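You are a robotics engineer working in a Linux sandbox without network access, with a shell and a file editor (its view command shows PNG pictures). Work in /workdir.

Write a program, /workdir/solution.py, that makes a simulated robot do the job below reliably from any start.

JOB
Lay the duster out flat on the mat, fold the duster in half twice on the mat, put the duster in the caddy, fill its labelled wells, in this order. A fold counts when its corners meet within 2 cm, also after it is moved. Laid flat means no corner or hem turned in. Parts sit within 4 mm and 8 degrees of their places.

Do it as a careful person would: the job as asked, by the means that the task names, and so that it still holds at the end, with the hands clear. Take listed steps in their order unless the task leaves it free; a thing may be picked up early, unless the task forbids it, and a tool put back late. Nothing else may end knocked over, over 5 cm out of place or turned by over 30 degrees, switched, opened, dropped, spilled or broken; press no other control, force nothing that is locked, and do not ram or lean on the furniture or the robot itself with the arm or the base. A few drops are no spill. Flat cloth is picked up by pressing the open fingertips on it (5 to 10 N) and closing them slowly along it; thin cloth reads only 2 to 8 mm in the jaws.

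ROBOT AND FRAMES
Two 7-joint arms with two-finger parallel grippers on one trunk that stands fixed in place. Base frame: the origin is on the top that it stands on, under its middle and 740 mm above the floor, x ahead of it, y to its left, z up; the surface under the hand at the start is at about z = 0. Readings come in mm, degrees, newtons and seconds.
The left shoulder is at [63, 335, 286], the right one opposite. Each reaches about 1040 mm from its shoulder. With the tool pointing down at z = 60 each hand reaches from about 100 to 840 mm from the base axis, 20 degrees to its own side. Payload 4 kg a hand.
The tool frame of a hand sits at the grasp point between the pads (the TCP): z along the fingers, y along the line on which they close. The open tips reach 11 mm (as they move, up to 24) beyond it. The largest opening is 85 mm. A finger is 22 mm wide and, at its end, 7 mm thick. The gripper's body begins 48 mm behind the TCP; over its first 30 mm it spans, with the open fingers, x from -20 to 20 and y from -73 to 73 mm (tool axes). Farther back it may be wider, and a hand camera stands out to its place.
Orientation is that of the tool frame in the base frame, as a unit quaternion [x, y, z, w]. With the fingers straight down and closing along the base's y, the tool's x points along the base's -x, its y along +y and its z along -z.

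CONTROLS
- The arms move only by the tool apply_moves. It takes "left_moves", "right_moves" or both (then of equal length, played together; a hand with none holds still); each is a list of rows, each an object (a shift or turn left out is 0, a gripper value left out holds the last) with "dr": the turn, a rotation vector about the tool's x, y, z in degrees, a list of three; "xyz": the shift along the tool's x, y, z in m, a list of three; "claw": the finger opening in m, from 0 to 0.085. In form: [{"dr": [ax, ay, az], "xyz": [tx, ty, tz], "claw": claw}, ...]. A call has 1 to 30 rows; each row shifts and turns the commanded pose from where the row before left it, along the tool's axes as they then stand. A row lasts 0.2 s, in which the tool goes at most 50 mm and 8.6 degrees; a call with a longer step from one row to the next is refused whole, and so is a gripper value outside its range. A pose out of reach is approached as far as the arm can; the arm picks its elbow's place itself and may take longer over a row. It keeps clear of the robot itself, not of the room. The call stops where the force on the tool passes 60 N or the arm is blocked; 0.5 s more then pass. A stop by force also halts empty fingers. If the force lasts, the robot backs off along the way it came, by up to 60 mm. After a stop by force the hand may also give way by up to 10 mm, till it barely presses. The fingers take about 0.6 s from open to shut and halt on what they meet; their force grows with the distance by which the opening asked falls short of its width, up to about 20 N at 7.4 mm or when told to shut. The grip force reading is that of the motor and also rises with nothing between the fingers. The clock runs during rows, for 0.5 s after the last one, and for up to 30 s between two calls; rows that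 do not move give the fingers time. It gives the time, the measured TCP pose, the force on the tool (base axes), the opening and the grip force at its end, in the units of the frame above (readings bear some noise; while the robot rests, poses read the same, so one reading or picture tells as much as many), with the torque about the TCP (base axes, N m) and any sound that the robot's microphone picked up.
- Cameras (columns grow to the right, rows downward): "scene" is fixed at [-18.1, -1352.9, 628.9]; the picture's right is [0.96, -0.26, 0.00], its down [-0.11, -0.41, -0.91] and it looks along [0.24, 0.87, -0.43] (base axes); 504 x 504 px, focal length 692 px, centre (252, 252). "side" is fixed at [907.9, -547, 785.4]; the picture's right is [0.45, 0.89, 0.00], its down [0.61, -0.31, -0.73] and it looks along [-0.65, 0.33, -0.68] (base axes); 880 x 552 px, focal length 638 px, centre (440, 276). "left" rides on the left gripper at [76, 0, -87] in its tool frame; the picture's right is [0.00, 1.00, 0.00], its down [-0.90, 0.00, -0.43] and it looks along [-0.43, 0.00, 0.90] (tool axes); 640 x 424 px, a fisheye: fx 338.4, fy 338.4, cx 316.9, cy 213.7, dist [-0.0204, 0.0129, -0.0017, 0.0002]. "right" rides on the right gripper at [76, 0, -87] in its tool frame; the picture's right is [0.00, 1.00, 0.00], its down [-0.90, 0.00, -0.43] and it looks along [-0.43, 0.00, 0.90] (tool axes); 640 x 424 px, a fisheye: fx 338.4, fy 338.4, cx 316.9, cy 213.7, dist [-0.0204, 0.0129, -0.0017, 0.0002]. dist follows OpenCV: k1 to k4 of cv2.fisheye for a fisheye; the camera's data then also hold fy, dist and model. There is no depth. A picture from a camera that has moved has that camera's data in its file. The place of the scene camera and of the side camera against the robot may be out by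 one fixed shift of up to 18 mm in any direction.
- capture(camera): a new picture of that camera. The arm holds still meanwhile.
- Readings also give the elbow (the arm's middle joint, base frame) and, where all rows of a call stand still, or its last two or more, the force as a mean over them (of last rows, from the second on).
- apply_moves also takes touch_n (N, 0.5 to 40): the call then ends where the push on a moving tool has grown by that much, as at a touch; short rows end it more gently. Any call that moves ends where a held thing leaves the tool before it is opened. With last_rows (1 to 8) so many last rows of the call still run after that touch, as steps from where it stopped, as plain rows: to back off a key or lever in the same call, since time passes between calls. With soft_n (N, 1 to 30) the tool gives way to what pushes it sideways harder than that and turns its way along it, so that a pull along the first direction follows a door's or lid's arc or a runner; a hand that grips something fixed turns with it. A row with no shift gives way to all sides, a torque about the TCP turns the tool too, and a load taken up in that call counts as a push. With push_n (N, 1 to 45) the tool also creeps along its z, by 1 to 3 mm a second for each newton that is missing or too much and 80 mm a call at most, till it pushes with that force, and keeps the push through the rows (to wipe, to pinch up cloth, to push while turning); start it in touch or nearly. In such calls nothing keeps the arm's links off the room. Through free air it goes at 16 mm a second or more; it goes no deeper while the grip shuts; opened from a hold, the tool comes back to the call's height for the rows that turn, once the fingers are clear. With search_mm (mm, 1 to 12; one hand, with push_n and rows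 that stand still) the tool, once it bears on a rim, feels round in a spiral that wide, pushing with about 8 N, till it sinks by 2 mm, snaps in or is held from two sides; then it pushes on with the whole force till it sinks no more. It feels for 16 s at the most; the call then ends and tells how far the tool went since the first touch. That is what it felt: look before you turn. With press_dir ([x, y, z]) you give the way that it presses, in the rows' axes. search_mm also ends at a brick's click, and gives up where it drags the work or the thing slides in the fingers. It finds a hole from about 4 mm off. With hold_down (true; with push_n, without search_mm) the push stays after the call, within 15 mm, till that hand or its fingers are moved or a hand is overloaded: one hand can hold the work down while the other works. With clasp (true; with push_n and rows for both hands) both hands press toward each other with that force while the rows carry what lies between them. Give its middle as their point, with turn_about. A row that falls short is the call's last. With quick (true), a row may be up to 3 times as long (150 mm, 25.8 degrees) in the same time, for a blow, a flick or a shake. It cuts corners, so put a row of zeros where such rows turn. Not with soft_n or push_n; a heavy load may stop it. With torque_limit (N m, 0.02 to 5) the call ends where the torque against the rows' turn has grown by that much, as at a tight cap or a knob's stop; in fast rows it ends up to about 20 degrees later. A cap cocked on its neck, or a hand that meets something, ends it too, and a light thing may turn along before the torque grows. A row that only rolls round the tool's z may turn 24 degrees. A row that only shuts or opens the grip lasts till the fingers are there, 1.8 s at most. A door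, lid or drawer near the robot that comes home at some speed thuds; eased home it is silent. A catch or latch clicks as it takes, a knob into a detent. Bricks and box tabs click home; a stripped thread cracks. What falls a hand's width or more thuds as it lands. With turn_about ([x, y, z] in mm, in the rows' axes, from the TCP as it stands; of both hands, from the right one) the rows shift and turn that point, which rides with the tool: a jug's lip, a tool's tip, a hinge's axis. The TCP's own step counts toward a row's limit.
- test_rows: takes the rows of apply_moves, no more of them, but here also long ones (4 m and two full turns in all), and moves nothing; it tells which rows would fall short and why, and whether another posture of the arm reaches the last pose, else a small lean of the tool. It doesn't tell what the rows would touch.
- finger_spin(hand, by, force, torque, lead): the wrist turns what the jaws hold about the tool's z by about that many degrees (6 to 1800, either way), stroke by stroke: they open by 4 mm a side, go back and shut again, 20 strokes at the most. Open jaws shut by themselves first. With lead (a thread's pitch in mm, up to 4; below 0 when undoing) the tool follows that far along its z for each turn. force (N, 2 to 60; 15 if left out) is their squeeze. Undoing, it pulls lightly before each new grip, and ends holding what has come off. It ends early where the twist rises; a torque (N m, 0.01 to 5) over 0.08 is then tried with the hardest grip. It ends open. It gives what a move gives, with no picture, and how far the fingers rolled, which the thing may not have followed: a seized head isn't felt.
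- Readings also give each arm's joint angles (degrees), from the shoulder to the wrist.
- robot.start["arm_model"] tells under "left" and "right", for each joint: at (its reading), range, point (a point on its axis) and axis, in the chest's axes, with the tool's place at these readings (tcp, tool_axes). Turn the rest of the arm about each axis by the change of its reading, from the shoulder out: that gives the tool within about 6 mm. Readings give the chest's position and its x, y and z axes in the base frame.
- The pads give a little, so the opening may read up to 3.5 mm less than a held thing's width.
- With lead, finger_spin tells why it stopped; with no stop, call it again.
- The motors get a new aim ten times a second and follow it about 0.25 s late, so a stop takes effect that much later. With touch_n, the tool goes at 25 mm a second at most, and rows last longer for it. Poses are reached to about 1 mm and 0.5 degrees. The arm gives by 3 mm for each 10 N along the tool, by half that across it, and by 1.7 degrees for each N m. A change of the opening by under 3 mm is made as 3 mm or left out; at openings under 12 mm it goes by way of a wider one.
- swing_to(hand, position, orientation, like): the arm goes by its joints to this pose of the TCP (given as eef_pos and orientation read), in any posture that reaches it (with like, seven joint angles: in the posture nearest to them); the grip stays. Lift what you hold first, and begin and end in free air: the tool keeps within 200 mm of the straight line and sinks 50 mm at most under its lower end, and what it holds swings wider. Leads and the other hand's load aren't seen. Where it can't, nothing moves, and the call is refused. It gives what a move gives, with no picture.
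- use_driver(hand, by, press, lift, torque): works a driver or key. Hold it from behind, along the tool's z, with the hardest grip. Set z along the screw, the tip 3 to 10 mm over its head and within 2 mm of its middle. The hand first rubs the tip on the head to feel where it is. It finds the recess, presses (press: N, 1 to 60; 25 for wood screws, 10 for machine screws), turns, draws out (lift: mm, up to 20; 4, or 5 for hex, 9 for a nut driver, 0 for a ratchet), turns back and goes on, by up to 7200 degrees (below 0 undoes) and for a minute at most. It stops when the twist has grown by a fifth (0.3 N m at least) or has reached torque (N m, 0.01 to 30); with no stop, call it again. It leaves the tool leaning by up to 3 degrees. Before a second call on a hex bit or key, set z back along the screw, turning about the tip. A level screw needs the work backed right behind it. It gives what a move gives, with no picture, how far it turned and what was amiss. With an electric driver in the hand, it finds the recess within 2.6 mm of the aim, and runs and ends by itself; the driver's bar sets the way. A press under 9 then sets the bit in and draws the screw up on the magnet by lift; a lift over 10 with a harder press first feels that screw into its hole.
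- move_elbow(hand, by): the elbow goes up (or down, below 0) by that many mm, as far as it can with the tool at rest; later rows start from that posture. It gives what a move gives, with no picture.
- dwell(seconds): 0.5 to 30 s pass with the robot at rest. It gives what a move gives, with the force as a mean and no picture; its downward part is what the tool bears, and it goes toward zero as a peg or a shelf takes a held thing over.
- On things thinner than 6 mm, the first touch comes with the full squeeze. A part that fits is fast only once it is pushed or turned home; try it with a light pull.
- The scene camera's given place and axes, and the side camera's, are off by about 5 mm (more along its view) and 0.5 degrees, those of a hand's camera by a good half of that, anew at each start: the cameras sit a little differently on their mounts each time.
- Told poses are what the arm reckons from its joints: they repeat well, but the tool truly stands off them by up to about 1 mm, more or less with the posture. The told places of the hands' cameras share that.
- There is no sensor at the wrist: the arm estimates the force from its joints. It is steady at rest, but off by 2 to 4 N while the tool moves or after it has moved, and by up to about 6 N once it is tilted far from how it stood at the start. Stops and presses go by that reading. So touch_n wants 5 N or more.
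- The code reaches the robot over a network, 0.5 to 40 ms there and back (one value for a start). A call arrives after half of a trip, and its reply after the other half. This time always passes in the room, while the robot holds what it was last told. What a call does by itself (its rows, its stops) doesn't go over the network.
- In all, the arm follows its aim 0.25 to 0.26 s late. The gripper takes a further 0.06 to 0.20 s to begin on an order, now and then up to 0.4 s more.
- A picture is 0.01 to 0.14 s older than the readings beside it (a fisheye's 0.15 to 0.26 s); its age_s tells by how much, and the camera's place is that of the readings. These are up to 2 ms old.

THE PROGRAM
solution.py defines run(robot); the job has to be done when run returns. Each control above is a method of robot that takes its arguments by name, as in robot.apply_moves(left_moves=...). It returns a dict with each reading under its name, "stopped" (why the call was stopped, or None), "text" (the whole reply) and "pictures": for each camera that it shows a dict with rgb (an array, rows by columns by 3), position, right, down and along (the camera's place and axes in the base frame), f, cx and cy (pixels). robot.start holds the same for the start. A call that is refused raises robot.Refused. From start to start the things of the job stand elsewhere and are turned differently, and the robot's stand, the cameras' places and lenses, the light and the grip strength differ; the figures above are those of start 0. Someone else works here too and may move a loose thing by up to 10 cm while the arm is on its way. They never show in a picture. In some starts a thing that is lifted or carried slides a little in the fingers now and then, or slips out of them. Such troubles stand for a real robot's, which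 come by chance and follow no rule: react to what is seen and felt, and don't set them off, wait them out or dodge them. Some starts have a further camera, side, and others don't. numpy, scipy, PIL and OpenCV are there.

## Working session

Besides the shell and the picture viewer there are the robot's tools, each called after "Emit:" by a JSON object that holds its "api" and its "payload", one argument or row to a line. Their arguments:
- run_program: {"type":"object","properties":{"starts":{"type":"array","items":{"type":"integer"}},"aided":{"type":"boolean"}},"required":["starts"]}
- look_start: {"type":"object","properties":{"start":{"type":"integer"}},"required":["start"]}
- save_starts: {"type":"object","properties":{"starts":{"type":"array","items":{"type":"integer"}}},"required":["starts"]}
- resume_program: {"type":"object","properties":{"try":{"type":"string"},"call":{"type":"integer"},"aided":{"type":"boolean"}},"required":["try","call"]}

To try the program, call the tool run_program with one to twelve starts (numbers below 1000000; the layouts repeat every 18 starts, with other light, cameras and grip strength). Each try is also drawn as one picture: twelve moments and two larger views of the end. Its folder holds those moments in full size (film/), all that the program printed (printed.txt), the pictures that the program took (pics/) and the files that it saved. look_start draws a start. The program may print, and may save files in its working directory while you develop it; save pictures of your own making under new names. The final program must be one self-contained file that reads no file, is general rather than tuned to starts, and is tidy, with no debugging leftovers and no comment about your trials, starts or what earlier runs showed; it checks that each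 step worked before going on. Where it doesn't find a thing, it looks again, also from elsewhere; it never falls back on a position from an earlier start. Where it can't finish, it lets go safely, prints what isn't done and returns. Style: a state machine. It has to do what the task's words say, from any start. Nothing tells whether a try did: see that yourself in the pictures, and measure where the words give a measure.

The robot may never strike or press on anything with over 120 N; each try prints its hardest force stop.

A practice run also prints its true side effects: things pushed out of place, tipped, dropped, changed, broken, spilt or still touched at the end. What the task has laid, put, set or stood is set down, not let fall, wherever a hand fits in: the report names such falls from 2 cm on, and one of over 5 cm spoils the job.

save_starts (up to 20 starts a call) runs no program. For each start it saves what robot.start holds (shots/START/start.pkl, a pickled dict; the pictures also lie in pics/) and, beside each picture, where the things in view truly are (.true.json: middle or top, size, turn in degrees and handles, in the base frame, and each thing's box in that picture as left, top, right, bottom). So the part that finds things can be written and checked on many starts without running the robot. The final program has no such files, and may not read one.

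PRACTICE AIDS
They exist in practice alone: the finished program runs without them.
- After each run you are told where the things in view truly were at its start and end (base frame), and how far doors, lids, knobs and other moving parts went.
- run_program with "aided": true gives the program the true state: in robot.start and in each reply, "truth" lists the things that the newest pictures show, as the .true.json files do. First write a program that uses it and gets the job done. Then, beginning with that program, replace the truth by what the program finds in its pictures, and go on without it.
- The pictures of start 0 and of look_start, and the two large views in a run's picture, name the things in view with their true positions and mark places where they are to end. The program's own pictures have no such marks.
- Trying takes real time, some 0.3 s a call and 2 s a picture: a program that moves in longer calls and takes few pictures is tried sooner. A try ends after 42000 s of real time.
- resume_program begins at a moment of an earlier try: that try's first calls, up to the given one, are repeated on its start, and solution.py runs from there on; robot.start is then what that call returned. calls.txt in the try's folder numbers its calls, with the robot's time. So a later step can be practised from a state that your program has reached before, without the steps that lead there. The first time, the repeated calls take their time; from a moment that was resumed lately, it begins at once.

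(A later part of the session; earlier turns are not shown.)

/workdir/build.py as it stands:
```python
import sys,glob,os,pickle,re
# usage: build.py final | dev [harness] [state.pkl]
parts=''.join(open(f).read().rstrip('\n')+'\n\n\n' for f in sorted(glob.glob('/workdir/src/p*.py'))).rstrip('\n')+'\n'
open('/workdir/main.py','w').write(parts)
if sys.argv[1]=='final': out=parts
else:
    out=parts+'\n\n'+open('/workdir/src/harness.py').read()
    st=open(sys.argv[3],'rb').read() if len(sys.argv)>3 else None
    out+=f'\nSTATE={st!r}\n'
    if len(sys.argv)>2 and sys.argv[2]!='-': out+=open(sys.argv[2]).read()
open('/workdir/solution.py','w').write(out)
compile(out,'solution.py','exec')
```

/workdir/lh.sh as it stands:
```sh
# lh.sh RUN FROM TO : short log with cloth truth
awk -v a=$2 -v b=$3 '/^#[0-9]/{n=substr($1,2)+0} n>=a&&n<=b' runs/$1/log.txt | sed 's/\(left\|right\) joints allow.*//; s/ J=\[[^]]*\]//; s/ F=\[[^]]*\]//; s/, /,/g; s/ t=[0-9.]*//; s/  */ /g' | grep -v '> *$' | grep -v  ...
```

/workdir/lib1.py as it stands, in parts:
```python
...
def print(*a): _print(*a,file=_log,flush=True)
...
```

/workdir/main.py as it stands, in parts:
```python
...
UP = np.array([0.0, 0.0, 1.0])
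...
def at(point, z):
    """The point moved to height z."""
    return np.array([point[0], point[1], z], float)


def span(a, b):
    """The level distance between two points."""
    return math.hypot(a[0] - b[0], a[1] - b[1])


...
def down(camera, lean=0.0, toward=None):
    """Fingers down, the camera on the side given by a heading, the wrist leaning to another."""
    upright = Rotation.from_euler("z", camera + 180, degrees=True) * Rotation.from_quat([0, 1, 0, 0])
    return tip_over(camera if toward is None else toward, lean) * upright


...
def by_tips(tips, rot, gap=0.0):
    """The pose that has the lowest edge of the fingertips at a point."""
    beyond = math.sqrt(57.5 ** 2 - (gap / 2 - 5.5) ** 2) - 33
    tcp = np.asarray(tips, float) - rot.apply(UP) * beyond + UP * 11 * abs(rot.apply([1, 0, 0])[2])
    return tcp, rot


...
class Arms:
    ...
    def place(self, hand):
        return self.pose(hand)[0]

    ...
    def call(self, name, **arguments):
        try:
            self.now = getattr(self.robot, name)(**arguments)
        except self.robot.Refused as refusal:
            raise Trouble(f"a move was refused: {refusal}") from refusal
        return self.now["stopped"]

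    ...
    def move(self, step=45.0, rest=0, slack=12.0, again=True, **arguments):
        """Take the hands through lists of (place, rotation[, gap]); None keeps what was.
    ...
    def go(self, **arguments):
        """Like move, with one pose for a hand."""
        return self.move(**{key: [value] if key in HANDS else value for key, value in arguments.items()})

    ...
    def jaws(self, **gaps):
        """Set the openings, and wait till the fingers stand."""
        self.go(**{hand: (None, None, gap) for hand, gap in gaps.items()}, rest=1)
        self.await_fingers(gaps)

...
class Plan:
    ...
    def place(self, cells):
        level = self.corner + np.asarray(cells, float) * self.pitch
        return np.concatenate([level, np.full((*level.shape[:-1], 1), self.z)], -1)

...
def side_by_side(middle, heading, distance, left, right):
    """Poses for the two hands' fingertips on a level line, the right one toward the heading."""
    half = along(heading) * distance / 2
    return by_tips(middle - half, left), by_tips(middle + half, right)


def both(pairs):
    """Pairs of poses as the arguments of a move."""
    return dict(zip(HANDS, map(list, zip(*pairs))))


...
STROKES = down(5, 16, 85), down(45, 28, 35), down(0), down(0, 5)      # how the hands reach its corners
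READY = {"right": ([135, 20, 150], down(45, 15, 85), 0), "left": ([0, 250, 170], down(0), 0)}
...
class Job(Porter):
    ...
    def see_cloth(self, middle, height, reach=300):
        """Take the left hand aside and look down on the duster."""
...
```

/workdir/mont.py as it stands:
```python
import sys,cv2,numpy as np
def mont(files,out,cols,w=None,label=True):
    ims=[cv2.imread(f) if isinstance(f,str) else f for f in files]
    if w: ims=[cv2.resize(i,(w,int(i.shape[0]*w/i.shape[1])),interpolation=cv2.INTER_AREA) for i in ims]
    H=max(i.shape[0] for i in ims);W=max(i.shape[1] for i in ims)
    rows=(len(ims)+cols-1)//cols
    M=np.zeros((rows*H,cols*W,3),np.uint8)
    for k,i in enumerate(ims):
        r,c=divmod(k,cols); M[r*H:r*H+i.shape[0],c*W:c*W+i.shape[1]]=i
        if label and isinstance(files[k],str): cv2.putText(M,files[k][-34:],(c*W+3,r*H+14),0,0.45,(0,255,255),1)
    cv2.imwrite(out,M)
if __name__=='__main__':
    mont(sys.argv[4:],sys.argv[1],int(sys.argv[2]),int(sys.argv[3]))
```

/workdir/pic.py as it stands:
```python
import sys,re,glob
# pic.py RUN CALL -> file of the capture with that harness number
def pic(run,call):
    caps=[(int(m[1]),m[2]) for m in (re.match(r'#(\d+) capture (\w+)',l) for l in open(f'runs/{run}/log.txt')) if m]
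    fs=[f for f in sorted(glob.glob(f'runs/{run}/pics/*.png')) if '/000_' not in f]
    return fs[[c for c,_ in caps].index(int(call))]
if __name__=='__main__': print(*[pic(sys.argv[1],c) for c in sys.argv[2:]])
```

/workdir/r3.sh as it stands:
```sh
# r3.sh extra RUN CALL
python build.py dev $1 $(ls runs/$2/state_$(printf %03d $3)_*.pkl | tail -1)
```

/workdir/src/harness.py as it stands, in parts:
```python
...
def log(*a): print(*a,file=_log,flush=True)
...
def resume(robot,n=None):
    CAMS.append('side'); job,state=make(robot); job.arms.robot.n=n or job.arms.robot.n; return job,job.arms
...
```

View /workdir/a.png

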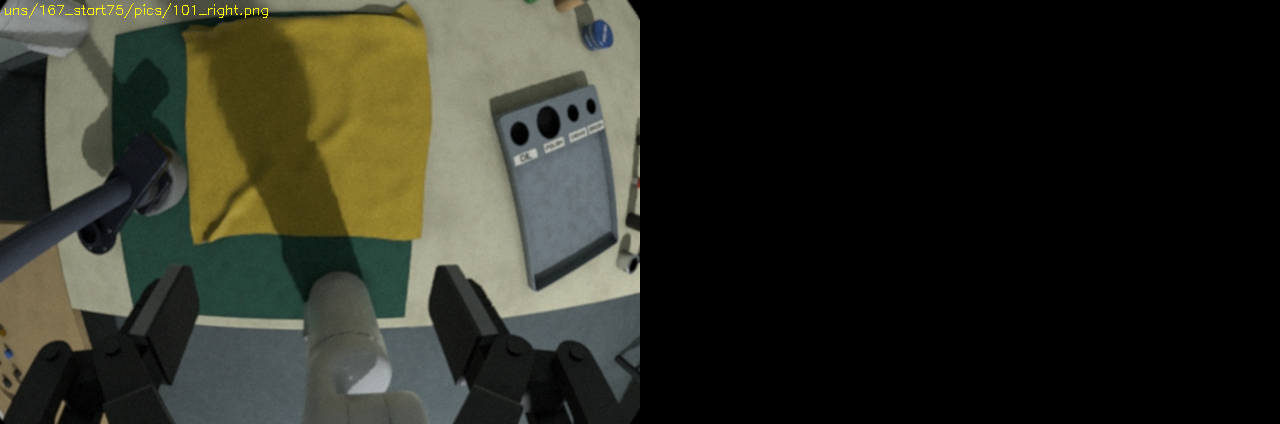

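```bash
cd /workdir && python mont.py a.png 2 640 $(python pic.py 167_start78 84 100 105 155); sh lh.sh 167_start75 80 126 170 | grep 'own\|cloth' | grep -v '^ own' | cut -c1-120
```

```text
#80 capture right own [[-97,-108,3],[247,-99,3],[222,253,9],[-97,226,3]] D 482/482 open 0.9 top 27.0
 cloth [[-94,-106],[248,-97],[231,251],[-105,216]] sides [342.1 348.8 338.3 321.8] area 0.862 blunt [15.6 17. 33.2 20.5]
#85 capture right own [[-101,-131,3],[252,-124,1],[253,222,1],[-73,226,3]] D 500/500 open 0.91 top 26.0
 cloth [[-100,-129],[251,-122],[257,218],[-72,223]] sides [350.2 339.7 329.2 352.9] area 0.872 blunt [17. 18.4 22.6 19.8
#90 capture right own [[-96,-143,3],[262,-132,1],[242,225,2],[-97,216,3]] D 499/499 open 0.95 top 28.0
 cloth [[-94,-141],[261,-129],[245,222],[-94,214]] sides [354.9 351.9 338.6 355.7] area 0.91 blunt [15.6 17. 21.2 15.6]
#95 capture right own [[-98,-134,3],[262,-133,1],[258,221,1],[-77,223,3]] D 503/503 open 0.94 top 27.0
 cloth [[-96,-133],[260,-131],[260,218],[-75,220]] sides [355.4 349.3 334.8 353.7] area 0.898 blunt [14.2 17. 21.2 18.4]
#101 capture right own [[-97,-141,3],[261,-134,1],[246,223,2],[-97,217,3]] D 501/501 open 0.95 top 30.0
 cloth [[-95,-139],[260,-131],[248,222],[-94,215]] sides [354.2 352.4 341.7 354.7] area 0.913 blunt [17. 17. 21.2 17. ]
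#106 capture right own [[-98,-136,3],[261,-134,1],[258,223,1],[-83,222,3]] D 505/505 open 0.95 top 27.0
 cloth [[-96,-135],[259,-132],[259,220],[-81,221]] sides [355.4 351.4 339.6 356. ] area 0.908 blunt [14.1 17. 19.8 14.1]
#111 capture right own [[-98,-139,3],[261,-134,1],[250,223,2],[-95,218,3]] D 501/501 open 0.96 top 30.0
 cloth [[-95,-136],[259,-132],[251,222],[-92,218]] sides [354.9 353.2 343.4 354.3] area 0.917 blunt [17. 17. 19.8 14.1]
#116 capture right own [[-98,-137,3],[261,-134,1],[258,223,1],[-88,221,3]] D 506/506 open 0.96 top 30.0
 cloth [[-96,-135],[259,-132],[258,221],[-84,220]] sides [354.4 353.3 342. 355.2] area 0.916 blunt [14.1 17. 19.8 17. ]
#121 capture right own [[-98,-139,3],[260,-134,1],[255,223,1],[-98,219,3]] D 505/505 open 0.98 top 23.0
 cloth [[-96,-136],[259,-132],[255,222],[-94,218]] sides [355. 353.5 348.5 354.7] area 0.935 blunt [17. 17. 21.2 17. ]
#126 capture right own [[-98,-136,3],[260,-134,1],[260,223,1],[-93,221,3]] D 507/507 open 0.98 top 21.0
 cloth [[-96,-134],[260,-131],[260,223],[-90,220]] sides [355.7 353.8 350.4 354.4] area 0.942 blunt [15.6 17. 18.4 15.6]
```

View /workdir/a.png

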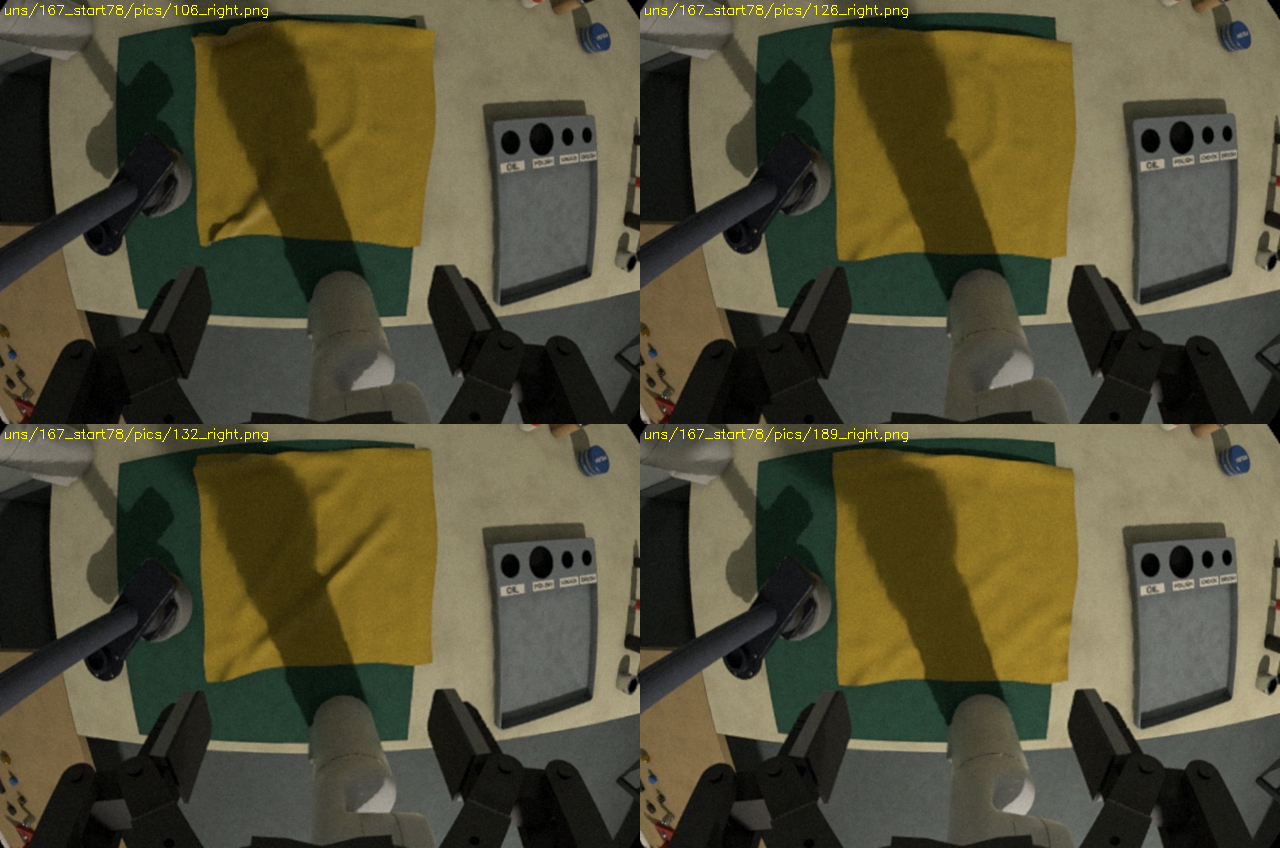

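```bash
cd /workdir && sh lh.sh 167_start79 88 105 150 | grep -v 'ap r'; n=$(grep '^== fold_once' runs/167_start88/log.txt | awk '{print $5}'); sh lh.sh 167_start88 $((n+6)) $((n+12)) 150 | grep -v 'ap r';  sh lh.sh 167_start90 92 98 150 | grep -v 'ap r'; python mont.py a.png 2 640 $(python pic.py 167_start79 97 105) $(python pic.py 167_start90 98) $(python pic.py 167_start88 $((n+9)))
```

```text
#88 capture right own [[-100,-137,3],[258,-135,1],[261,223,1],[-98,220,4]] D 510/510 open 1.0 top 10.0
 cloth [[-96,-138],[259,-134],[262,221],[-93,219]] sides [355.3 355.3 355.8 357. ] area 0.965 blunt [14.8 15.6 17. 14.1]
== fold_once after call 88 rt=255 cpu=10
#89 ap l [-53.8 97.5 189.3] gap=36.1 
#90 ap l [-68.9 38.1 82.8] gap=36.1 
#91 capture left own [[-100,-137,3],[258,-135,1],[261,223,1],[-98,220,4]] D 510/510 open 1.0 top 10.0
 cloth_tip [ -96.3 -135.6 4. ]
 cloth_tip [-94.2 221.8 4. ]
#92 ap l [-69. 38.2 83. ] gap=36.1 
#93 ap l [-68.7 37.4 29.1] gap=36.1 
#94 ap l [-67.5 37.6 27.9] gap=2.0 
 own [[-105,-120,3],[257,-119,1],[259,205,1],[-100,198,4]] D 488/488 open 0.92 top 18.0
#95 ap l [-68.3 37.2 29.1] gap=2.0 
 own [[-106,-119,3],[255,-121,1],[259,204,1],[-100,198,4]] D 487/487 open 0.92 top 19.0
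#96 ap l [-49.1 39.2 84.8] gap=2.0 
 own [[-92,-92,3],[269,-101,1],[277,180,1],[-81,177,4]] D 458/458 open 0.78 top 74.0
#97 capture left own [[-92,-92,3],[269,-101,1],[277,180,1],[-81,177,4]] D 458/458 open 0.78 top 74.0
 cloth_tip [-88.4 -89.6 4. ]
 cloth_tip [-75.8 179.6 4. ]
#98 ap l [-45.1 39.6 218.7] gap=2.0 
 own [[-93,62,65],[264,29,30],[284,40,30],[-74,56,33]] D 377/378 open 0.11 top 208.0
#99 ap l [-48.1 -32. 219.2] gap=2.0 
 own [[-98,-17,64],[260,-37,29],[279,-21,31],[-78,-23,33]] D 376/378 open 0.1 top 208.0
#100 ap l [-66.7 207.8 38.2] gap=2.0 
 own [[-119,75,3],[240,42,5],[262,49,1],[-98,50,3]] D 381/381 open 0.5 top 27.0
#101 ap l [-66.7 207.7 37.8] gap=36.1 
 own [[-120,76,3],[240,43,6],[261,50,1],[-100,50,3]] D 381/381 open 0.53 top 24.0
#102 ap l [-67.5 207.9 127.9] gap=36.1 
 own [[-120,76,3],[240,43,5],[261,50,1],[-100,50,3]] D 381/381 open 0.54 top 20.0
#103 ap l [-70.8 268.8 299.8] gap=85.1 
#104 capture right own [[-120,76,3],[240,43,5],[261,50,1],[-100,50,3]] D 381/381 open 0.54 top 20.0
 cloth [[-97,53],[260,54],[268,226],[-90,229]] sides [357.3 173. 358.1 175.7] area 0.514 blunt [41.7 27.6 12. 29. ]
== align after call 105 rt=421 cpu=11
== fold_twice after call 105 rt=421 cpu=11
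#98 ap l [-68.4 45.3 27.4] gap=2.4 
 own [[-105,-112,3],[256,-117,3],[264,208,1],[-93,205,3]] D 489/489 open 0.93 top 18.0
#99 ap l [-69. 45.4 28.1] gap=2.4 
 own [[-106,-113,3],[255,-120,4],[264,207,1],[-93,205,3]] D 489/489 open 0.93 top 19.0
#100 ap l [-47.4 45.8 84.1] gap=2.4 
 own [[-84,-91,3],[274,-95,4],[281,185,1],[-76,179,3]] D 458/458 open 0.79 top 73.0
#101 capture left own [[-84,-91,3],[274,-95,4],[281,185,1],[-76,179,3]] D 458/458 open 0.79 top 73.0
 cloth_tip [-78.2 -93.3 4. ]
 cloth_tip [-69.8 180.1 4. ]
#102 ap l [-43.8 45.6 219.1] gap=2.4 
 own [[-82,51,34],[276,30,31],[286,49,31],[-67,66,37]] D 368/368 open 0.1 top 208.0
#103 ap l [-47.4 -25.6 218.7] gap=2.4 
 own [[-85,-21,34],[274,-42,32],[284,-22,31],[-69,-7,37]] D 368/368 open 0.1 top 208.0
#104 ap l [-63.4 209.7 36.5] gap=2.4 
 own [[-104,49,12],[257,44,6],[267,50,1],[-91,66,9]] D 371/371 open 0.51 top 25.0
#92 capture left own [[-98,-134,3],[260,-132,1],[263,225,1],[-95,223,4]] D 509/509 open 1.0 top 10.0
 cloth_tip [ -94.9 -132. 4. ]
 cloth_tip [-90. 224. 4.]
#93 ap l [-64.3 40.8 83.6] gap=35.9 
#94 ap l [-66. 41.5 29.1] gap=35.9 
#95 ap l [-64.9 41. 27.4] gap=1.5 
 own [[-100,-120,3],[260,-115,1],[264,208,1],[-95,206,4]] D 490/490 open 0.93 top 18.0
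#96 ap l [-65.5 41.7 28.1] gap=1.1 
 own [[-102,-119,3],[260,-115,1],[265,207,1],[-93,210,3]] D 491/491 open 0.94 top 19.0
#97 ap l [-65.5 41.8 28. ] gap=36.3 
 own [[-101,-122,3],[257,-124,1],[267,211,1],[-91,217,3]] D 497/497 open 0.97 top 17.0
#98 ap l [-66.2 40.2 29. ] gap=36.3 Traceback (most recent call last):
  File "/workdir/pic.py", line 7, in <module>
    if __name__=='__main__': print(*[pic(sys.argv[1],c) for c in sys.argv[2:]])
                                     ~~~^^^^^^^^^^^^^^^
  File "/workdir/pic.py", line 6, in pic
    return fs[[c for c,_ in caps].index(int(call))]
              ~~~~~~~~~~~~~~~~~~~~~~~~~^^^^^^^^^^^
ValueError: 105 is not in list
Traceback (most recent call last):
  File "/workdir/pic.py", line 7, in <module>
    if __name__=='__main__': print(*[pic(sys.argv[1],c) for c in sys.argv[2:]])
                                     ~~~^^^^^^^^^^^^^^^
  File "/workdir/pic.py", line 6, in pic
    return fs[[c for c,_ in caps].index(int(call))]
              ~~~~~~~~~~~~~~~~~~~~~~~~~^^^^^^^^^^^
ValueError: 98 is not in list
```

View /workdir/a.png

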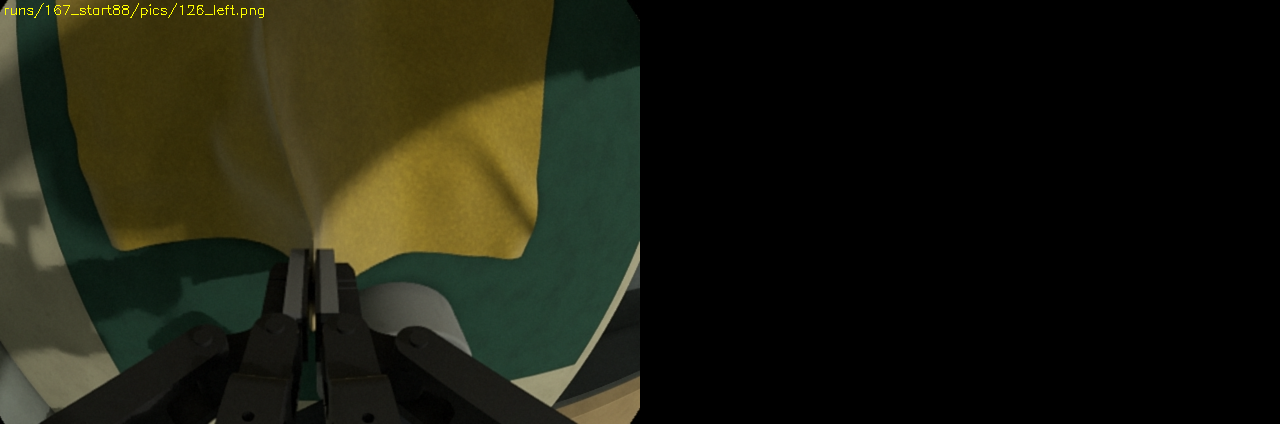

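```bash
cd /workdir && cat > x8.py <<'E'
@guarded
def run(robot):
    job,arms=resume(robot,97)
    d=span(arms.place('left'),arms.place('right'))
    def line(*places): return both(side_by_side(p,0,d,down(0),down(0)) for p in np.array(places,float))
    arms.move(step=25,rest=4,**line((106,39.5,195)))
    for c in ('left','scene','side'):
        try: arms.robot.capture(camera=c)
        except Exception as e: log(e)
E
sh r3.sh x8.py 167_start79 88; ls runs/167_start79/pics | head -5;  ls runs/167_start90/pics | head -5; sh lh.sh 167_start90 99 103 150 | grep -v 'ap r'; grep '^==\|^!!' runs/167_start90/log.txt | tail -14
```

```text
000_left.json
000_left.png
000_right.json
000_right.png
000_scene.json
000_left.json
000_left.png
000_right.json
000_right.png
000_scene.json
#99 ap l [-64.9 39.6 27.3] gap=2.2 
 own [[-101,-110,3],[260,-106,1],[274,194,1],[-87,210,3]] D 483/483 open 0.89 top 23.0
#100 ap l [-65.5 40.9 27.7] gap=2.2 
 own [[-103,-107,3],[258,-112,1],[274,194,1],[-86,211,3]] D 483/483 open 0.9 top 26.0
#101 ap l [-45.7 41.9 84.7] gap=2.2 
 own [[-95,-81,3],[264,-99,1],[288,176,1],[-71,192,4]] D 461/461 open 0.78 top 75.0
#102 capture left own [[-95,-81,3],[264,-99,1],[288,176,1],[-71,192,4]] D 461/461 open 0.78 top 75.0
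 cloth_tip [-90.3 -79.8 4. ]
 cloth_tip [-66.5 193.6 4. ]
#103 ap l [-64.9 41.4 36.3] gap=2.2 
 own [[-102,-95,3],[257,-100,1],[284,173,1],[-71,208,3]] D 470/470 open 0.82 top 37.0
!! TROUBLE the duster does not rise evenly
== recover after call 103 rt=363 cpu=10
== fold_once after call 89 rt=256 cpu=10
!! TROUBLE the duster does not rise evenly
== recover after call 103 rt=363 cpu=10
== smooth after call 116 rt=391 cpu=15
== fold_once after call 126 rt=437 cpu=15
!! TROUBLE the duster does not rise evenly
== recover after call 136 rt=484 cpu=15
== smooth after call 149 rt=515 cpu=19
== fold_once after call 159 rt=564 cpu=19
== align after call 176 rt=687 cpu=20
== fold_twice after call 176 rt=687 cpu=20
== put_in after call 196 rt=804 cpu=20
== fill after call 208 rt=879 cpu=21
== end rt=879
```

Emit:
{"api": "resume_program", "payload": {
  "try": "167_start79",
  "call": 97,
  "aided": true
}}

```text
start 79: the program ran to its end; ended at 206 s after 4 calls; force stops 0; side effects: duster is still touched; picture: runs/168_start79/film.png
truly, at the start (base frame, mm): duster middle [437.0, -494.0, 17.0], its own corners [[291.0, -505.0, 12.0], [434.0, -647.0, 5.0], [551.0, -537.0, 5.0], [423.0, -349.0, 5.0]], 35% lying open; mat top [110.0, -103.0, 2.0], turned 45.0 degrees; caddy top [435.0, -493.0, 4.0], turned 44.0 degrees; caddy middle [463.0, -466.0, 13.0], turned -46.0 degrees; tool oil dropper middle [218.0, -432.0, 54.0], turned 139.0 degrees; polish tin middle [372.0, -196.0, 24.0], turned -146.0 degrees; grease stick middle [393.0, -261.0, 40.0], turned 37.0 degrees; round brush middle [272.0, -324.0, 53.0], turned -59.0 degrees; deep twenty-four socket middle [584.0, -682.0, 33.0], turned -57.0 degrees; spark plug socket middle [641.0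, -624.0, 32.0], turned -66.0 degrees; short thirty-two socket middle [524.0, -744.0, 19.0], turned 151.0 degrees; tall socket extension middle [638.0, -740.0, 63.0], turned -75.0 degrees; drive adaptor middle [705.0, -565.0, 20.0], turned -58.0 degrees; deep eighteen socket middle [576.0, -797.0, 33.0], turned 165.0 degrees; deep twenty-seven socket middle [698.0, -679.0, 33.0], turned -60.0 degrees; short twenty-four socket middle [756.0, -619.0, 19.0], turned 175.0 degrees
truly, at the end (base frame, mm): duster middle [208.0, -149.0, 119.0], its own corners [[88.0, 5.0, 65.0], [320.0, -267.0, 29.0], [342.0, -271.0, 31.0], [98.0, -11.0, 33.0]], 11% lying open; caddy top [435.0, -493.0, 4.0], turned 44.0 degrees; caddy middle [463.0, -466.0, 13.0], turned -46.0 degrees; tool oil dropper middle [595.0, -145.0, 54.0], turned -70.0 degrees; polish tin middle [715.0, -328.0, 23.0], turned -145.0 degrees; grease stick middle [697.0, -246.0, 40.0], turned 37.0 degrees; round brush middle [646.0, -195.0, 53.0], turned -75.0 degrees
```

```bash
cd /workdir && ls runs/168_start79/pics runs/168_start79/film | tr '\n' ' '; cat runs/168_start79/log.txt | cut -c1-150; python - <<'E'
import glob,cv2,numpy as np
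fs=[f for f in sorted(glob.glob('runs/168_start79/pics/*.png'))][-3:]
print(fs)
E
python mont.py a.png 2 640 $(ls runs/168_start79/pics/*.png | tail -3) $(python pic.py 167_start79 97 104)
```

```text
runs/168_start79/film: 00_0s.png 01_15s.png 02_42s.png 03_56s.png 04_68s.png 05_90s.png 06_102s.png 07_121s.png 08_138s.png 09_157s.png 10_200s.png 11_206s.png  runs/168_start79/pics: 122_left.json 122_left.png 124_left.json 124_left.png 125_scene.json 125_scene.png 126_side.json 126_side.png #98 t=205.6 ap l [-45.3  38.1 218.8] F=[ 0.5  1.9 -0.6] gap=2.0 J=[ 72  16 -13 106   4  59 -42] 
#98 t=205.6 ap r [253.1  38.7 219.2] F=[ 0.4 -0.1 -0.7] gap=2.5 J=[  1   2 -15 123   1  55 -62] 
     > left joints allow a turn about the tool's z of: [280.0, -140.0] right joints allow a turn about the tool's z of: [110.0, -230.0]
      own [[-93, 57, 64], [264, 29, 30], [283, 41, 31], [-74, 52, 33]] D 376/377 open 0.1 top 208.0
#99 capture left own [[-93, 59, 64], [264, 30, 30], [283, 42, 31], [-74, 53, 33]] D 376/377 open 0.11 top 208.0
      true caddy [506.3  -7.1  13. ] tilt 0
      true tool oil dropper [372.6 313.2  54. ] tilt 0
      true polish tin [586.9 268.7  23. ] tilt 0
      true grease stick [516.2 314.   40. ] tilt 0
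      true round brush [444.1 314.   53. ] tilt 0
#100 capture scene own [[-93, 60, 65], [264, 31, 30], [283, 44, 31], [-74, 56, 33]] D 376/377 open 0.11 top 208.0
#101 capture side own [[-92, 61, 65], [264, 33, 30], [284, 45, 31], [-74, 57, 33]] D 376/377 open 0.11 top 208.0
['runs/168_start79/pics/124_left.png', 'runs/168_start79/pics/125_scene.png', 'runs/168_start79/pics/126_side.png']
```

View /workdir/a.png

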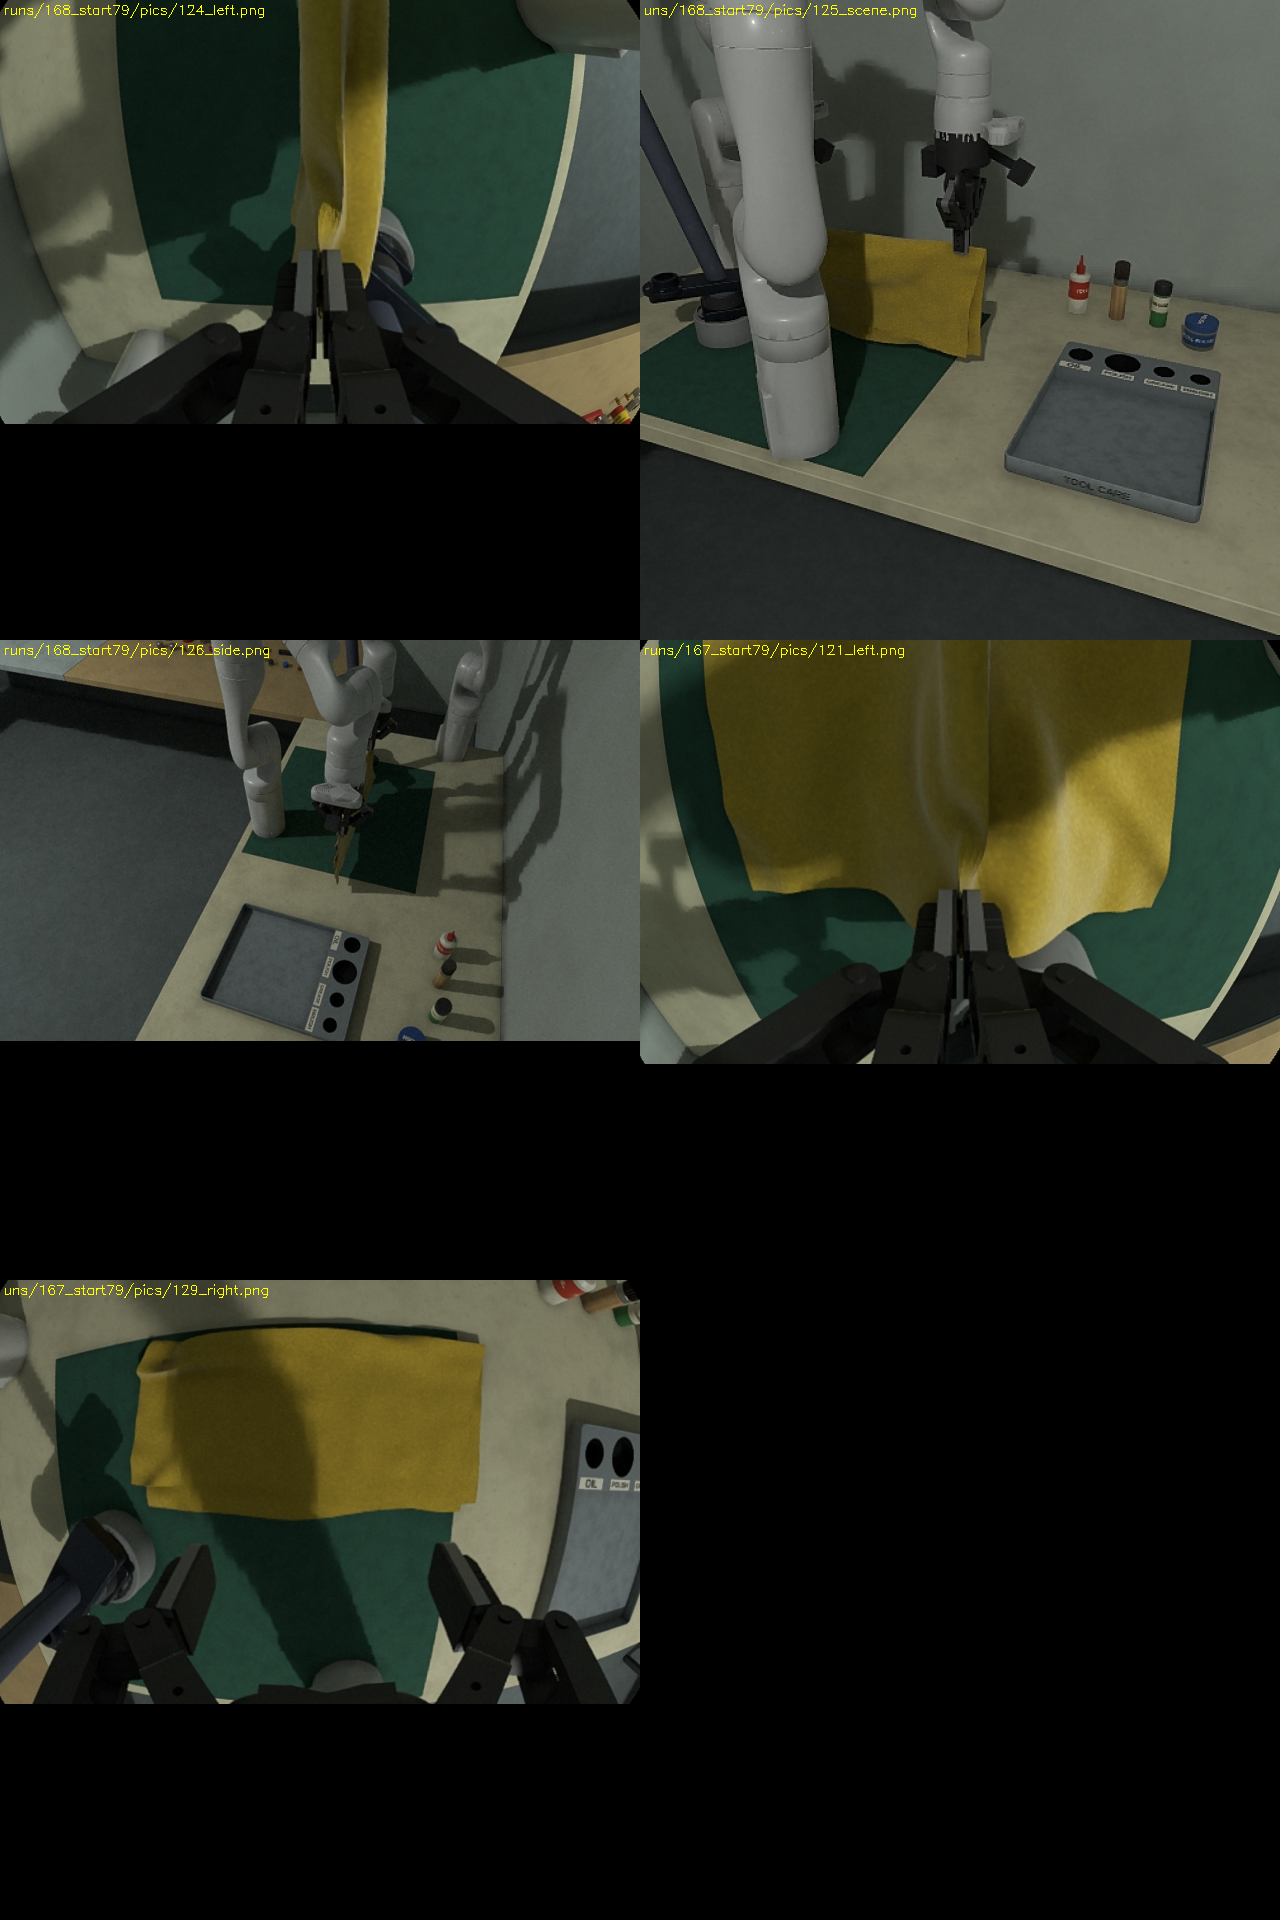

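```bash
cd /workdir && cat > x9.py <<'E'
@guarded
def run(robot):
    job,arms=resume(robot,105)
    def stroke(p,shift,i,push):
        pose=by_tips(at(p,6.5),STROKES[i])
        arms.move(right=[(pose[0]+UP*70,pose[1],0),pose])
        shift=at(shift,0); n=int(np.linalg.norm(shift)/6)+1
        st=arms.pose('right')[1].inv().apply(shift)/n/1000
        arms.call('apply_moves',push_n=push,right_moves=[{}]*6+[{'xyz':st.tolist()}]*n+[{}])
        arms.shift(right=UP*70)
        arms.robot.capture(camera='side')
    arms.go(right=READY['right'])
    stroke([-70,100],[12,-30],0,5)
    stroke([215,65],[14,0],1,5)
    stroke([215,65],[0,50],1,6.5)
    stroke([-70,75],[0,50],0,6.5)
    job.see_cloth([90,135],330)
E
sh r3.sh x9.py 167_start79 105
```

```text
(no output)
```

Emit:
{"api": "resume_program", "payload": {
  "try": "167_start79",
  "call": 105,
  "aided": true
}}

```text
start 79: the program ran to its end; ended at 224 s after 3 calls; force stops 0; side effects: none; picture: runs/169_start79/film.png
truly, at the start (base frame, mm): duster middle [437.0, -494.0, 17.0], its own corners [[291.0, -505.0, 12.0], [434.0, -647.0, 5.0], [551.0, -537.0, 5.0], [423.0, -349.0, 5.0]], 35% lying open; mat top [110.0, -103.0, 2.0], turned 45.0 degrees; caddy top [435.0, -493.0, 4.0], turned 44.0 degrees; caddy middle [463.0, -466.0, 13.0], turned -46.0 degrees; tool oil dropper middle [218.0, -432.0, 54.0], turned 139.0 degrees; polish tin middle [372.0, -196.0, 24.0], turned -146.0 degrees; grease stick middle [393.0, -261.0, 40.0], turned 37.0 degrees; round brush middle [272.0, -324.0, 53.0], turned -59.0 degrees; deep twenty-four socket middle [584.0, -682.0, 33.0], turned -57.0 degrees; spark plug socket middle [641.0, -624.0, 32.0], turned -66.0 degrees; short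 thirty-two socket middle [524.0, -744.0, 19.0], turned 151.0 degrees; tall socket extension middle [638.0, -740.0, 63.0], turned -75.0 degrees; drive adaptor middle [705.0, -565.0, 20.0], turned -58.0 degrees; deep eighteen socket middle [576.0, -797.0, 33.0], turned 165.0 degrees; deep twenty-seven socket middle [698.0, -679.0, 33.0], turned -60.0 degrees; short twenty-four socket middle [756.0, -619.0, 19.0], turned 175.0 degrees
truly, at the end (base frame, mm): duster middle [262.0, -61.0, 4.0], its own corners [[79.0, 35.0, 3.0], [310.0, -242.0, 5.0], [330.0, -252.0, 1.0], [75.0, 3.0, 3.0]], 54% lying open; mat top [110.0, -103.0, 2.0], turned 45.0 degrees; caddy top [435.0, -493.0, 4.0], turned 44.0 degrees; caddy middle [463.0, -466.0, 13.0], turned -46.0 degrees; tool oil dropper middle [595.0, -145.0, 54.0], turned -70.0 degrees; polish tin middle [715.0, -328.0, 23.0], turned -145.0 degrees; grease stick middle [697.0, -246.0, 40.0], turned 37.0 degrees; round brush middle [646.0, -195.0, 53.0], turned -75.0 degrees
```

```bash
cd /workdir && sh lh.sh 169_start79 100 130 150 | grep -v true
```

```text
#106 ap r [132.7 19.5 148.8] gap=0.0 
 own [[-120,76,3],[240,43,5],[261,50,1],[-100,50,3]] D 381/381 open 0.54 top 20.0
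#107 ap r [-38.8 90.3 108.1] gap=0.0 
 > right hand out of reach,approached as far as the arm can: row 6 (row 6: the arm would meet the other arm; short by 38.0 mm and 7.0 degrees) 
#108 ap r [-38.3 90.2 108.3] gap=0.0 
 > right hand out of reach,approached as far as the arm can: row 1 (row 1: the arm would meet the other arm; short by 43.0 mm and 3.0 degrees) 
Traceback (most recent call last):
 File "solution.py",line 2011,in run
 try: f(robot)
 ~^^^^^^^
 File "solution.py",line 2028,in run
 stroke([-70,100],[12,-30],0,5)
 ~~~~~~^^^^^^^^^^^^^^^^^^^^^^^^
 File "solution.py",line 2021,in stroke
 arms.move(right=[(pose[0]+UP*70,pose[1],0),pose])
 ~~~~~~~~~^^^^^^^^^^^^^^^^^^^^^^^^^^^^^^^^^^^^^^^^
 File "solution.py",line 245,in move
 return self.go(step=step,rest=rest,slack=slack,again=False,**ends,**arguments)
 ~~~~~~~^^^^^^^^^^^^^^^^^^^^^^^^^^^^^^^^^^^^^^^^^^^^^^^^^^^^^^^^^^^^^^^^^^^^^
 File "solution.py",line 251,in go
 return self.move(**{key: [value] if key in HANDS else value for key,value in arguments.items()})
 ~~~~~~~~~^^^^^^^^^^^^^^^^^^^^^^^^^^^^^^^^^^^^^^^^^^^^^^^^^^^^^^^^^^^^^^^^^^^^^^^^^^^^^^^^^
 File "solution.py",line 246,in move
 raise Trouble("a move fell short of its pose")
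<run_path>.Trouble: a move fell short of its pose
```

```bash
cd /workdir && cat > x9.py <<'E'
@guarded
def run(robot):
    job,arms=resume(robot,105)
    def stroke(h,p,shift,push):
        pose=by_tips(at(p,6.5),down(0))
        arms.move(**{h:[(pose[0]+UP*70,pose[1],0),pose]})
        shift=at(shift,0); n=int(np.linalg.norm(shift)/6)+1
        st=arms.pose(h)[1].inv().apply(shift)/n/1000
        arms.call('apply_moves',push_n=push,**{h+'_moves':[{}]*6+[{'xyz':st.tolist()}]*n+[{}]})
        arms.shift(**{h:UP*70})
    arms.go(right=([230,60,150],down(0),0))
    stroke('left',[-70,100],[12,-30],6)
    stroke('right',[215,65],[14,0],6)
    stroke('right',[215,65],[0,50],6.5)
    stroke('left',[-70,75],[0,50],6.5)
    job.see_cloth([90,135],330)
E
sh r3.sh x9.py 167_start79 105
```

```text
(no output)
```

Emit:
{"api": "resume_program", "payload": {
  "try": "167_start79",
  "call": 105,
  "aided": true
}}

```text
start 79: the program ran to its end; ended at 248 s after 15 calls; force stops 0; side effects: none; picture: runs/170_start79/film.png
truly, at the start (base frame, mm): duster middle [437.0, -494.0, 17.0], its own corners [[291.0, -505.0, 12.0], [434.0, -647.0, 5.0], [551.0, -537.0, 5.0], [423.0, -349.0, 5.0]], 35% lying open; mat top [110.0, -103.0, 2.0], turned 45.0 degrees; caddy top [435.0, -493.0, 4.0], turned 44.0 degrees; caddy middle [463.0, -466.0, 13.0], turned -46.0 degrees; tool oil dropper middle [218.0, -432.0, 54.0], turned 139.0 degrees; polish tin middle [372.0, -196.0, 24.0], turned -146.0 degrees; grease stick middle [393.0, -261.0, 40.0], turned 37.0 degrees; round brush middle [272.0, -324.0, 53.0], turned -59.0 degrees; deep twenty-four socket middle [584.0, -682.0, 33.0], turned -57.0 degrees; spark plug socket middle [641.0, -624.0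, 32.0], turned -66.0 degrees; short thirty-two socket middle [524.0, -744.0, 19.0], turned 151.0 degrees; tall socket extension middle [638.0, -740.0, 63.0], turned -75.0 degrees; drive adaptor middle [705.0, -565.0, 20.0], turned -58.0 degrees; deep eighteen socket middle [576.0, -797.0, 33.0], turned 165.0 degrees; deep twenty-seven socket middle [698.0, -679.0, 33.0], turned -60.0 degrees; short twenty-four socket middle [756.0, -619.0, 19.0], turned 175.0 degrees
truly, at the end (base frame, mm): duster middle [293.0, -53.0, 4.0], its own corners [[103.0, 19.0, 3.0], [362.0, -227.0, 3.0], [383.0, -234.0, 1.0], [103.0, -10.0, 3.0]], 54% lying open; mat top [110.0, -103.0, 2.0], turned 45.0 degrees; caddy top [435.0, -493.0, 4.0], turned 44.0 degrees; caddy middle [463.0, -466.0, 13.0], turned -46.0 degrees; tool oil dropper middle [595.0, -145.0, 54.0], turned -70.0 degrees; polish tin middle [715.0, -328.0, 23.0], turned -145.0 degrees; grease stick middle [697.0, -246.0, 40.0], turned 37.0 degrees; round brush middle [646.0, -195.0, 53.0], turned -75.0 degrees
```

```bash
cd /workdir && sh lh.sh 170_start79 100 130 150 | grep -v true
```

```text
#106 ap r [228.3 59.8 149.4] gap=0.0 
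 own [[-120,76,3],[240,43,5],[261,50,1],[-100,50,3]] D 381/381 open 0.54 top 20.0
#107 ap l [-72.2 98.9 30.3] gap=0.0 
 own [[-120,76,4],[240,43,5],[261,50,1],[-100,50,3]] D 381/381 open 0.54 top 20.0
#108 ap l [-60.2 70.6 28.2] gap=0.0 
 own [[-105,46,9],[250,47,5],[269,56,1],[-85,21,3]] D 375/375 open 0.54 top 20.0
#109 ap l [-61.1 69.4 96.4] gap=0.0 
 own [[-106,44,4],[250,47,5],[269,56,1],[-84,21,3]] D 376/376 open 0.54 top 20.0
#110 ap r [212.8 63.8 30.4] gap=0.0 
 own [[-106,44,4],[250,47,5],[270,57,1],[-84,21,3]] D 376/376 open 0.54 top 20.0
#111 ap r [226.6 64.2 28.2] gap=0.0 
 own [[-97,39,4],[263,47,4],[284,57,1],[-74,16,3]] D 381/381 open 0.54 top 20.0
#112 ap r [226.5 63.1 95.6] gap=0.0 
 own [[-97,39,4],[264,47,3],[284,57,1],[-75,17,3]] D 381/381 open 0.54 top 20.0
#113 ap r [213.5 64.1 30.5] gap=0.0 
#114 ap r [213.1 115.3 28.2] gap=0.0 
 own [[-82,31,3],[262,98,5],[283,109,1],[-56,13,3]] D 373/373 open 0.53 top 20.0
#115 ap r [212.8 114.7 96.4] gap=0.0 
 own [[-83,32,3],[269,97,2],[288,110,1],[-57,13,3]] D 379/379 open 0.55 top 20.0
#116 ap l [-72.5 73.9 30.9] gap=0.0 
#117 ap l [-71.1 123.1 27.9] gap=0.0 
 own [[-82,81,3],[266,91,3],[286,100,1],[-64,63,3]] D 368/368 open 0.54 top 20.0
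#118 ap l [-72.3 123.9 95.9] gap=0.0 
 own [[-91,81,3],[266,91,3],[286,100,1],[-71,61,3]] D 377/377 open 0.54 top 20.0
#119 ap l [-70.9 267.8 299.7] gap=85.1 
#119 ap r [ 88.8 79.2 227.6] gap=85.1 
#120 capture right own [[-91,81,3],[266,91,3],[286,100,1],[-71,61,3]] D 377/377 open 0.54 top 20.0
 cloth [[-67,63],[286,103],[270,276],[-80,238]] sides [355.3 173.7 352.3 175.6] area 0.511 blunt [40.5 15.6 14.2 25.6]
```

```bash
cd /workdir && cat > f8.py <<'E'
import sys,re,glob,numpy as np
for d in sorted(sum((glob.glob(f'runs/{a}_*') for a in sys.argv[1:]),[])):
    on=False
    for l in open(d+'/log.txt'):
        if l.startswith('=='):
            if on and len(t)==4:
                t=np.array(t); print(d[5:],'mid %.1f shear %.1f wid %.1f'%((t[2,1]+t[3,1]-t[0,1]-t[1,1])/2,t[2,0]-t[3,0]-t[0,0]+t[1,0],t[3,1]-t[2,1]),'pinches',n,'true',(c[0]-c[3])[:2],(c[1]-c[2])[:2])
            on=l.startswith('== fold_once'); t=[]; n=0; g=85
        m=re.search(r'cloth_tip \[(.*)\]',l)
        if m and on: t.append(list(map(float,m[1].split())))
        m=re.search(r' l \[.*gap=(\S+)',l)
        if m and on: n+=g>20>float(m[1]); g=float(m[1])
        m=re.search(r'own (\[\[.*\]\]) D',l)
        if m: c=np.array(eval(m[1]))
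E
python f8.py 165 167; cat > x8.py <<'E'
@guarded
def run(robot):
    job,arms=resume(robot,97)
    d=span(arms.place('left'),arms.place('right'))
    def line(*places): return both(side_by_side(p,0,d,down(0),down(0)) for p in np.array(places,float))
    for z in (80,100,120):
        arms.move(step=25,rest=1,**line((103,39.5,z))); arms.robot.capture(camera='left')
    arms.move(step=15,rest=1,**line((83,39.5,12)))
    arms.jaws(left=36,right=36); arms.shift(left=UP*90,right=UP*90)
    job.see_cloth([90,45],480)
E
sh r3.sh x8.py 167_start79 88
```

```text
165_start75 mid 8.1 shear -22.4 wid 255.9 pinches 2 true [ -25 -295] [ -23 -252]
165_start75 mid 2.0 shear -3.5 wid 265.7 pinches 1 true [-12   0] [-13  -9]
165_start76 mid -1.3 shear -7.0 wid 278.3 pinches 1 true [-10  -5] [-10  -8]
165_start78 mid -3.2 shear -6.3 wid 282.5 pinches 1 true [-10  -9] [ -7 -12]
165_start79 mid -4.6 shear -1.4 wid 277.6 pinches 1 true [-22 -27] [-8 -8]
165_start80 mid -2.7 shear -1.4 wid 264.3 pinches 1 true [-28  -8] [-7 -9]
165_start81 mid -5.4 shear 3.5 wid 272.0 pinches 1 true [ -7 -10] [ -8 -10]
165_start82 mid -5.1 shear -3.5 wid 279.7 pinches 1 true [-8 -4] [-9 -7]
165_start83 mid -0.8 shear -3.5 wid 262.9 pinches 1 true [-4 -8] [-8 -8]
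165_start84 mid -2.0 shear -7.7 wid 272.0 pinches 1 true [ -6 -12] [ -7 -14]
165_start85 mid -1.7 shear -1.4 wid 274.1 pinches 1 true [-8 -7] [-7 -9]
165_start86 mid -1.4 shear -3.5 wid 269.9 pinches 1 true [-7 -9] [-9 -9]
165_start87 mid -2.9 shear -4.2 wid 261.5 pinches 1 true [-8 -7] [-8 -8]
167_start72 mid -1.2 shear -3.5 wid 269.2 pinches 1 true [ -7 -10] [-7 -7]
167_start75 mid -1.8 shear 0.7 wid 265.7 pinches 1 true [-10  -9] [-6 -9]
167_start79 mid 1.9 shear -10.5 wid 269.2 pinches 1 true [-20  26] [-21  -7]
167_start80 mid -2.2 shear -2.8 wid 267.1 pinches 1 true [-8 -6] [-9 -5]
167_start88 mid -3.0 shear -7.0 wid 273.4 pinches 1 true [-12 -18] [-10  -5]
167_start89 mid -2.6 shear -1.4 wid 278.3 pinches 1 true [-9 -7] [-9 -3]
167_start90 mid 10.9 shear -18.9 wid 273.4 pinches 2 true [ -31 -303] [ -27 -273]
167_start90 mid 4.8 shear -9.8 wid 272.7 pinches 1 true [ -17 -306] [ -13 -270]
167_start90 mid 0.6 shear -9.1 wid 270.6 pinches 1 true [-20  -6] [-11 -10]
167_start91 mid -3.8 shear 0.0 wid 264.3 pinches 1 true [-8 -9] [ -7 -10]
167_start92 mid -1.3 shear -4.2 wid 272.7 pinches 1 true [-8 -8] [-7 -8]
167_start93 mid -2.0 shear -4.2 wid 275.5 pinches 1 true [-12   4] [-13  -5]
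167_start94 mid -5.1 shear 0.7 wid 265.0 pinches 1 true [-8 -8] [ -8 -11]
```

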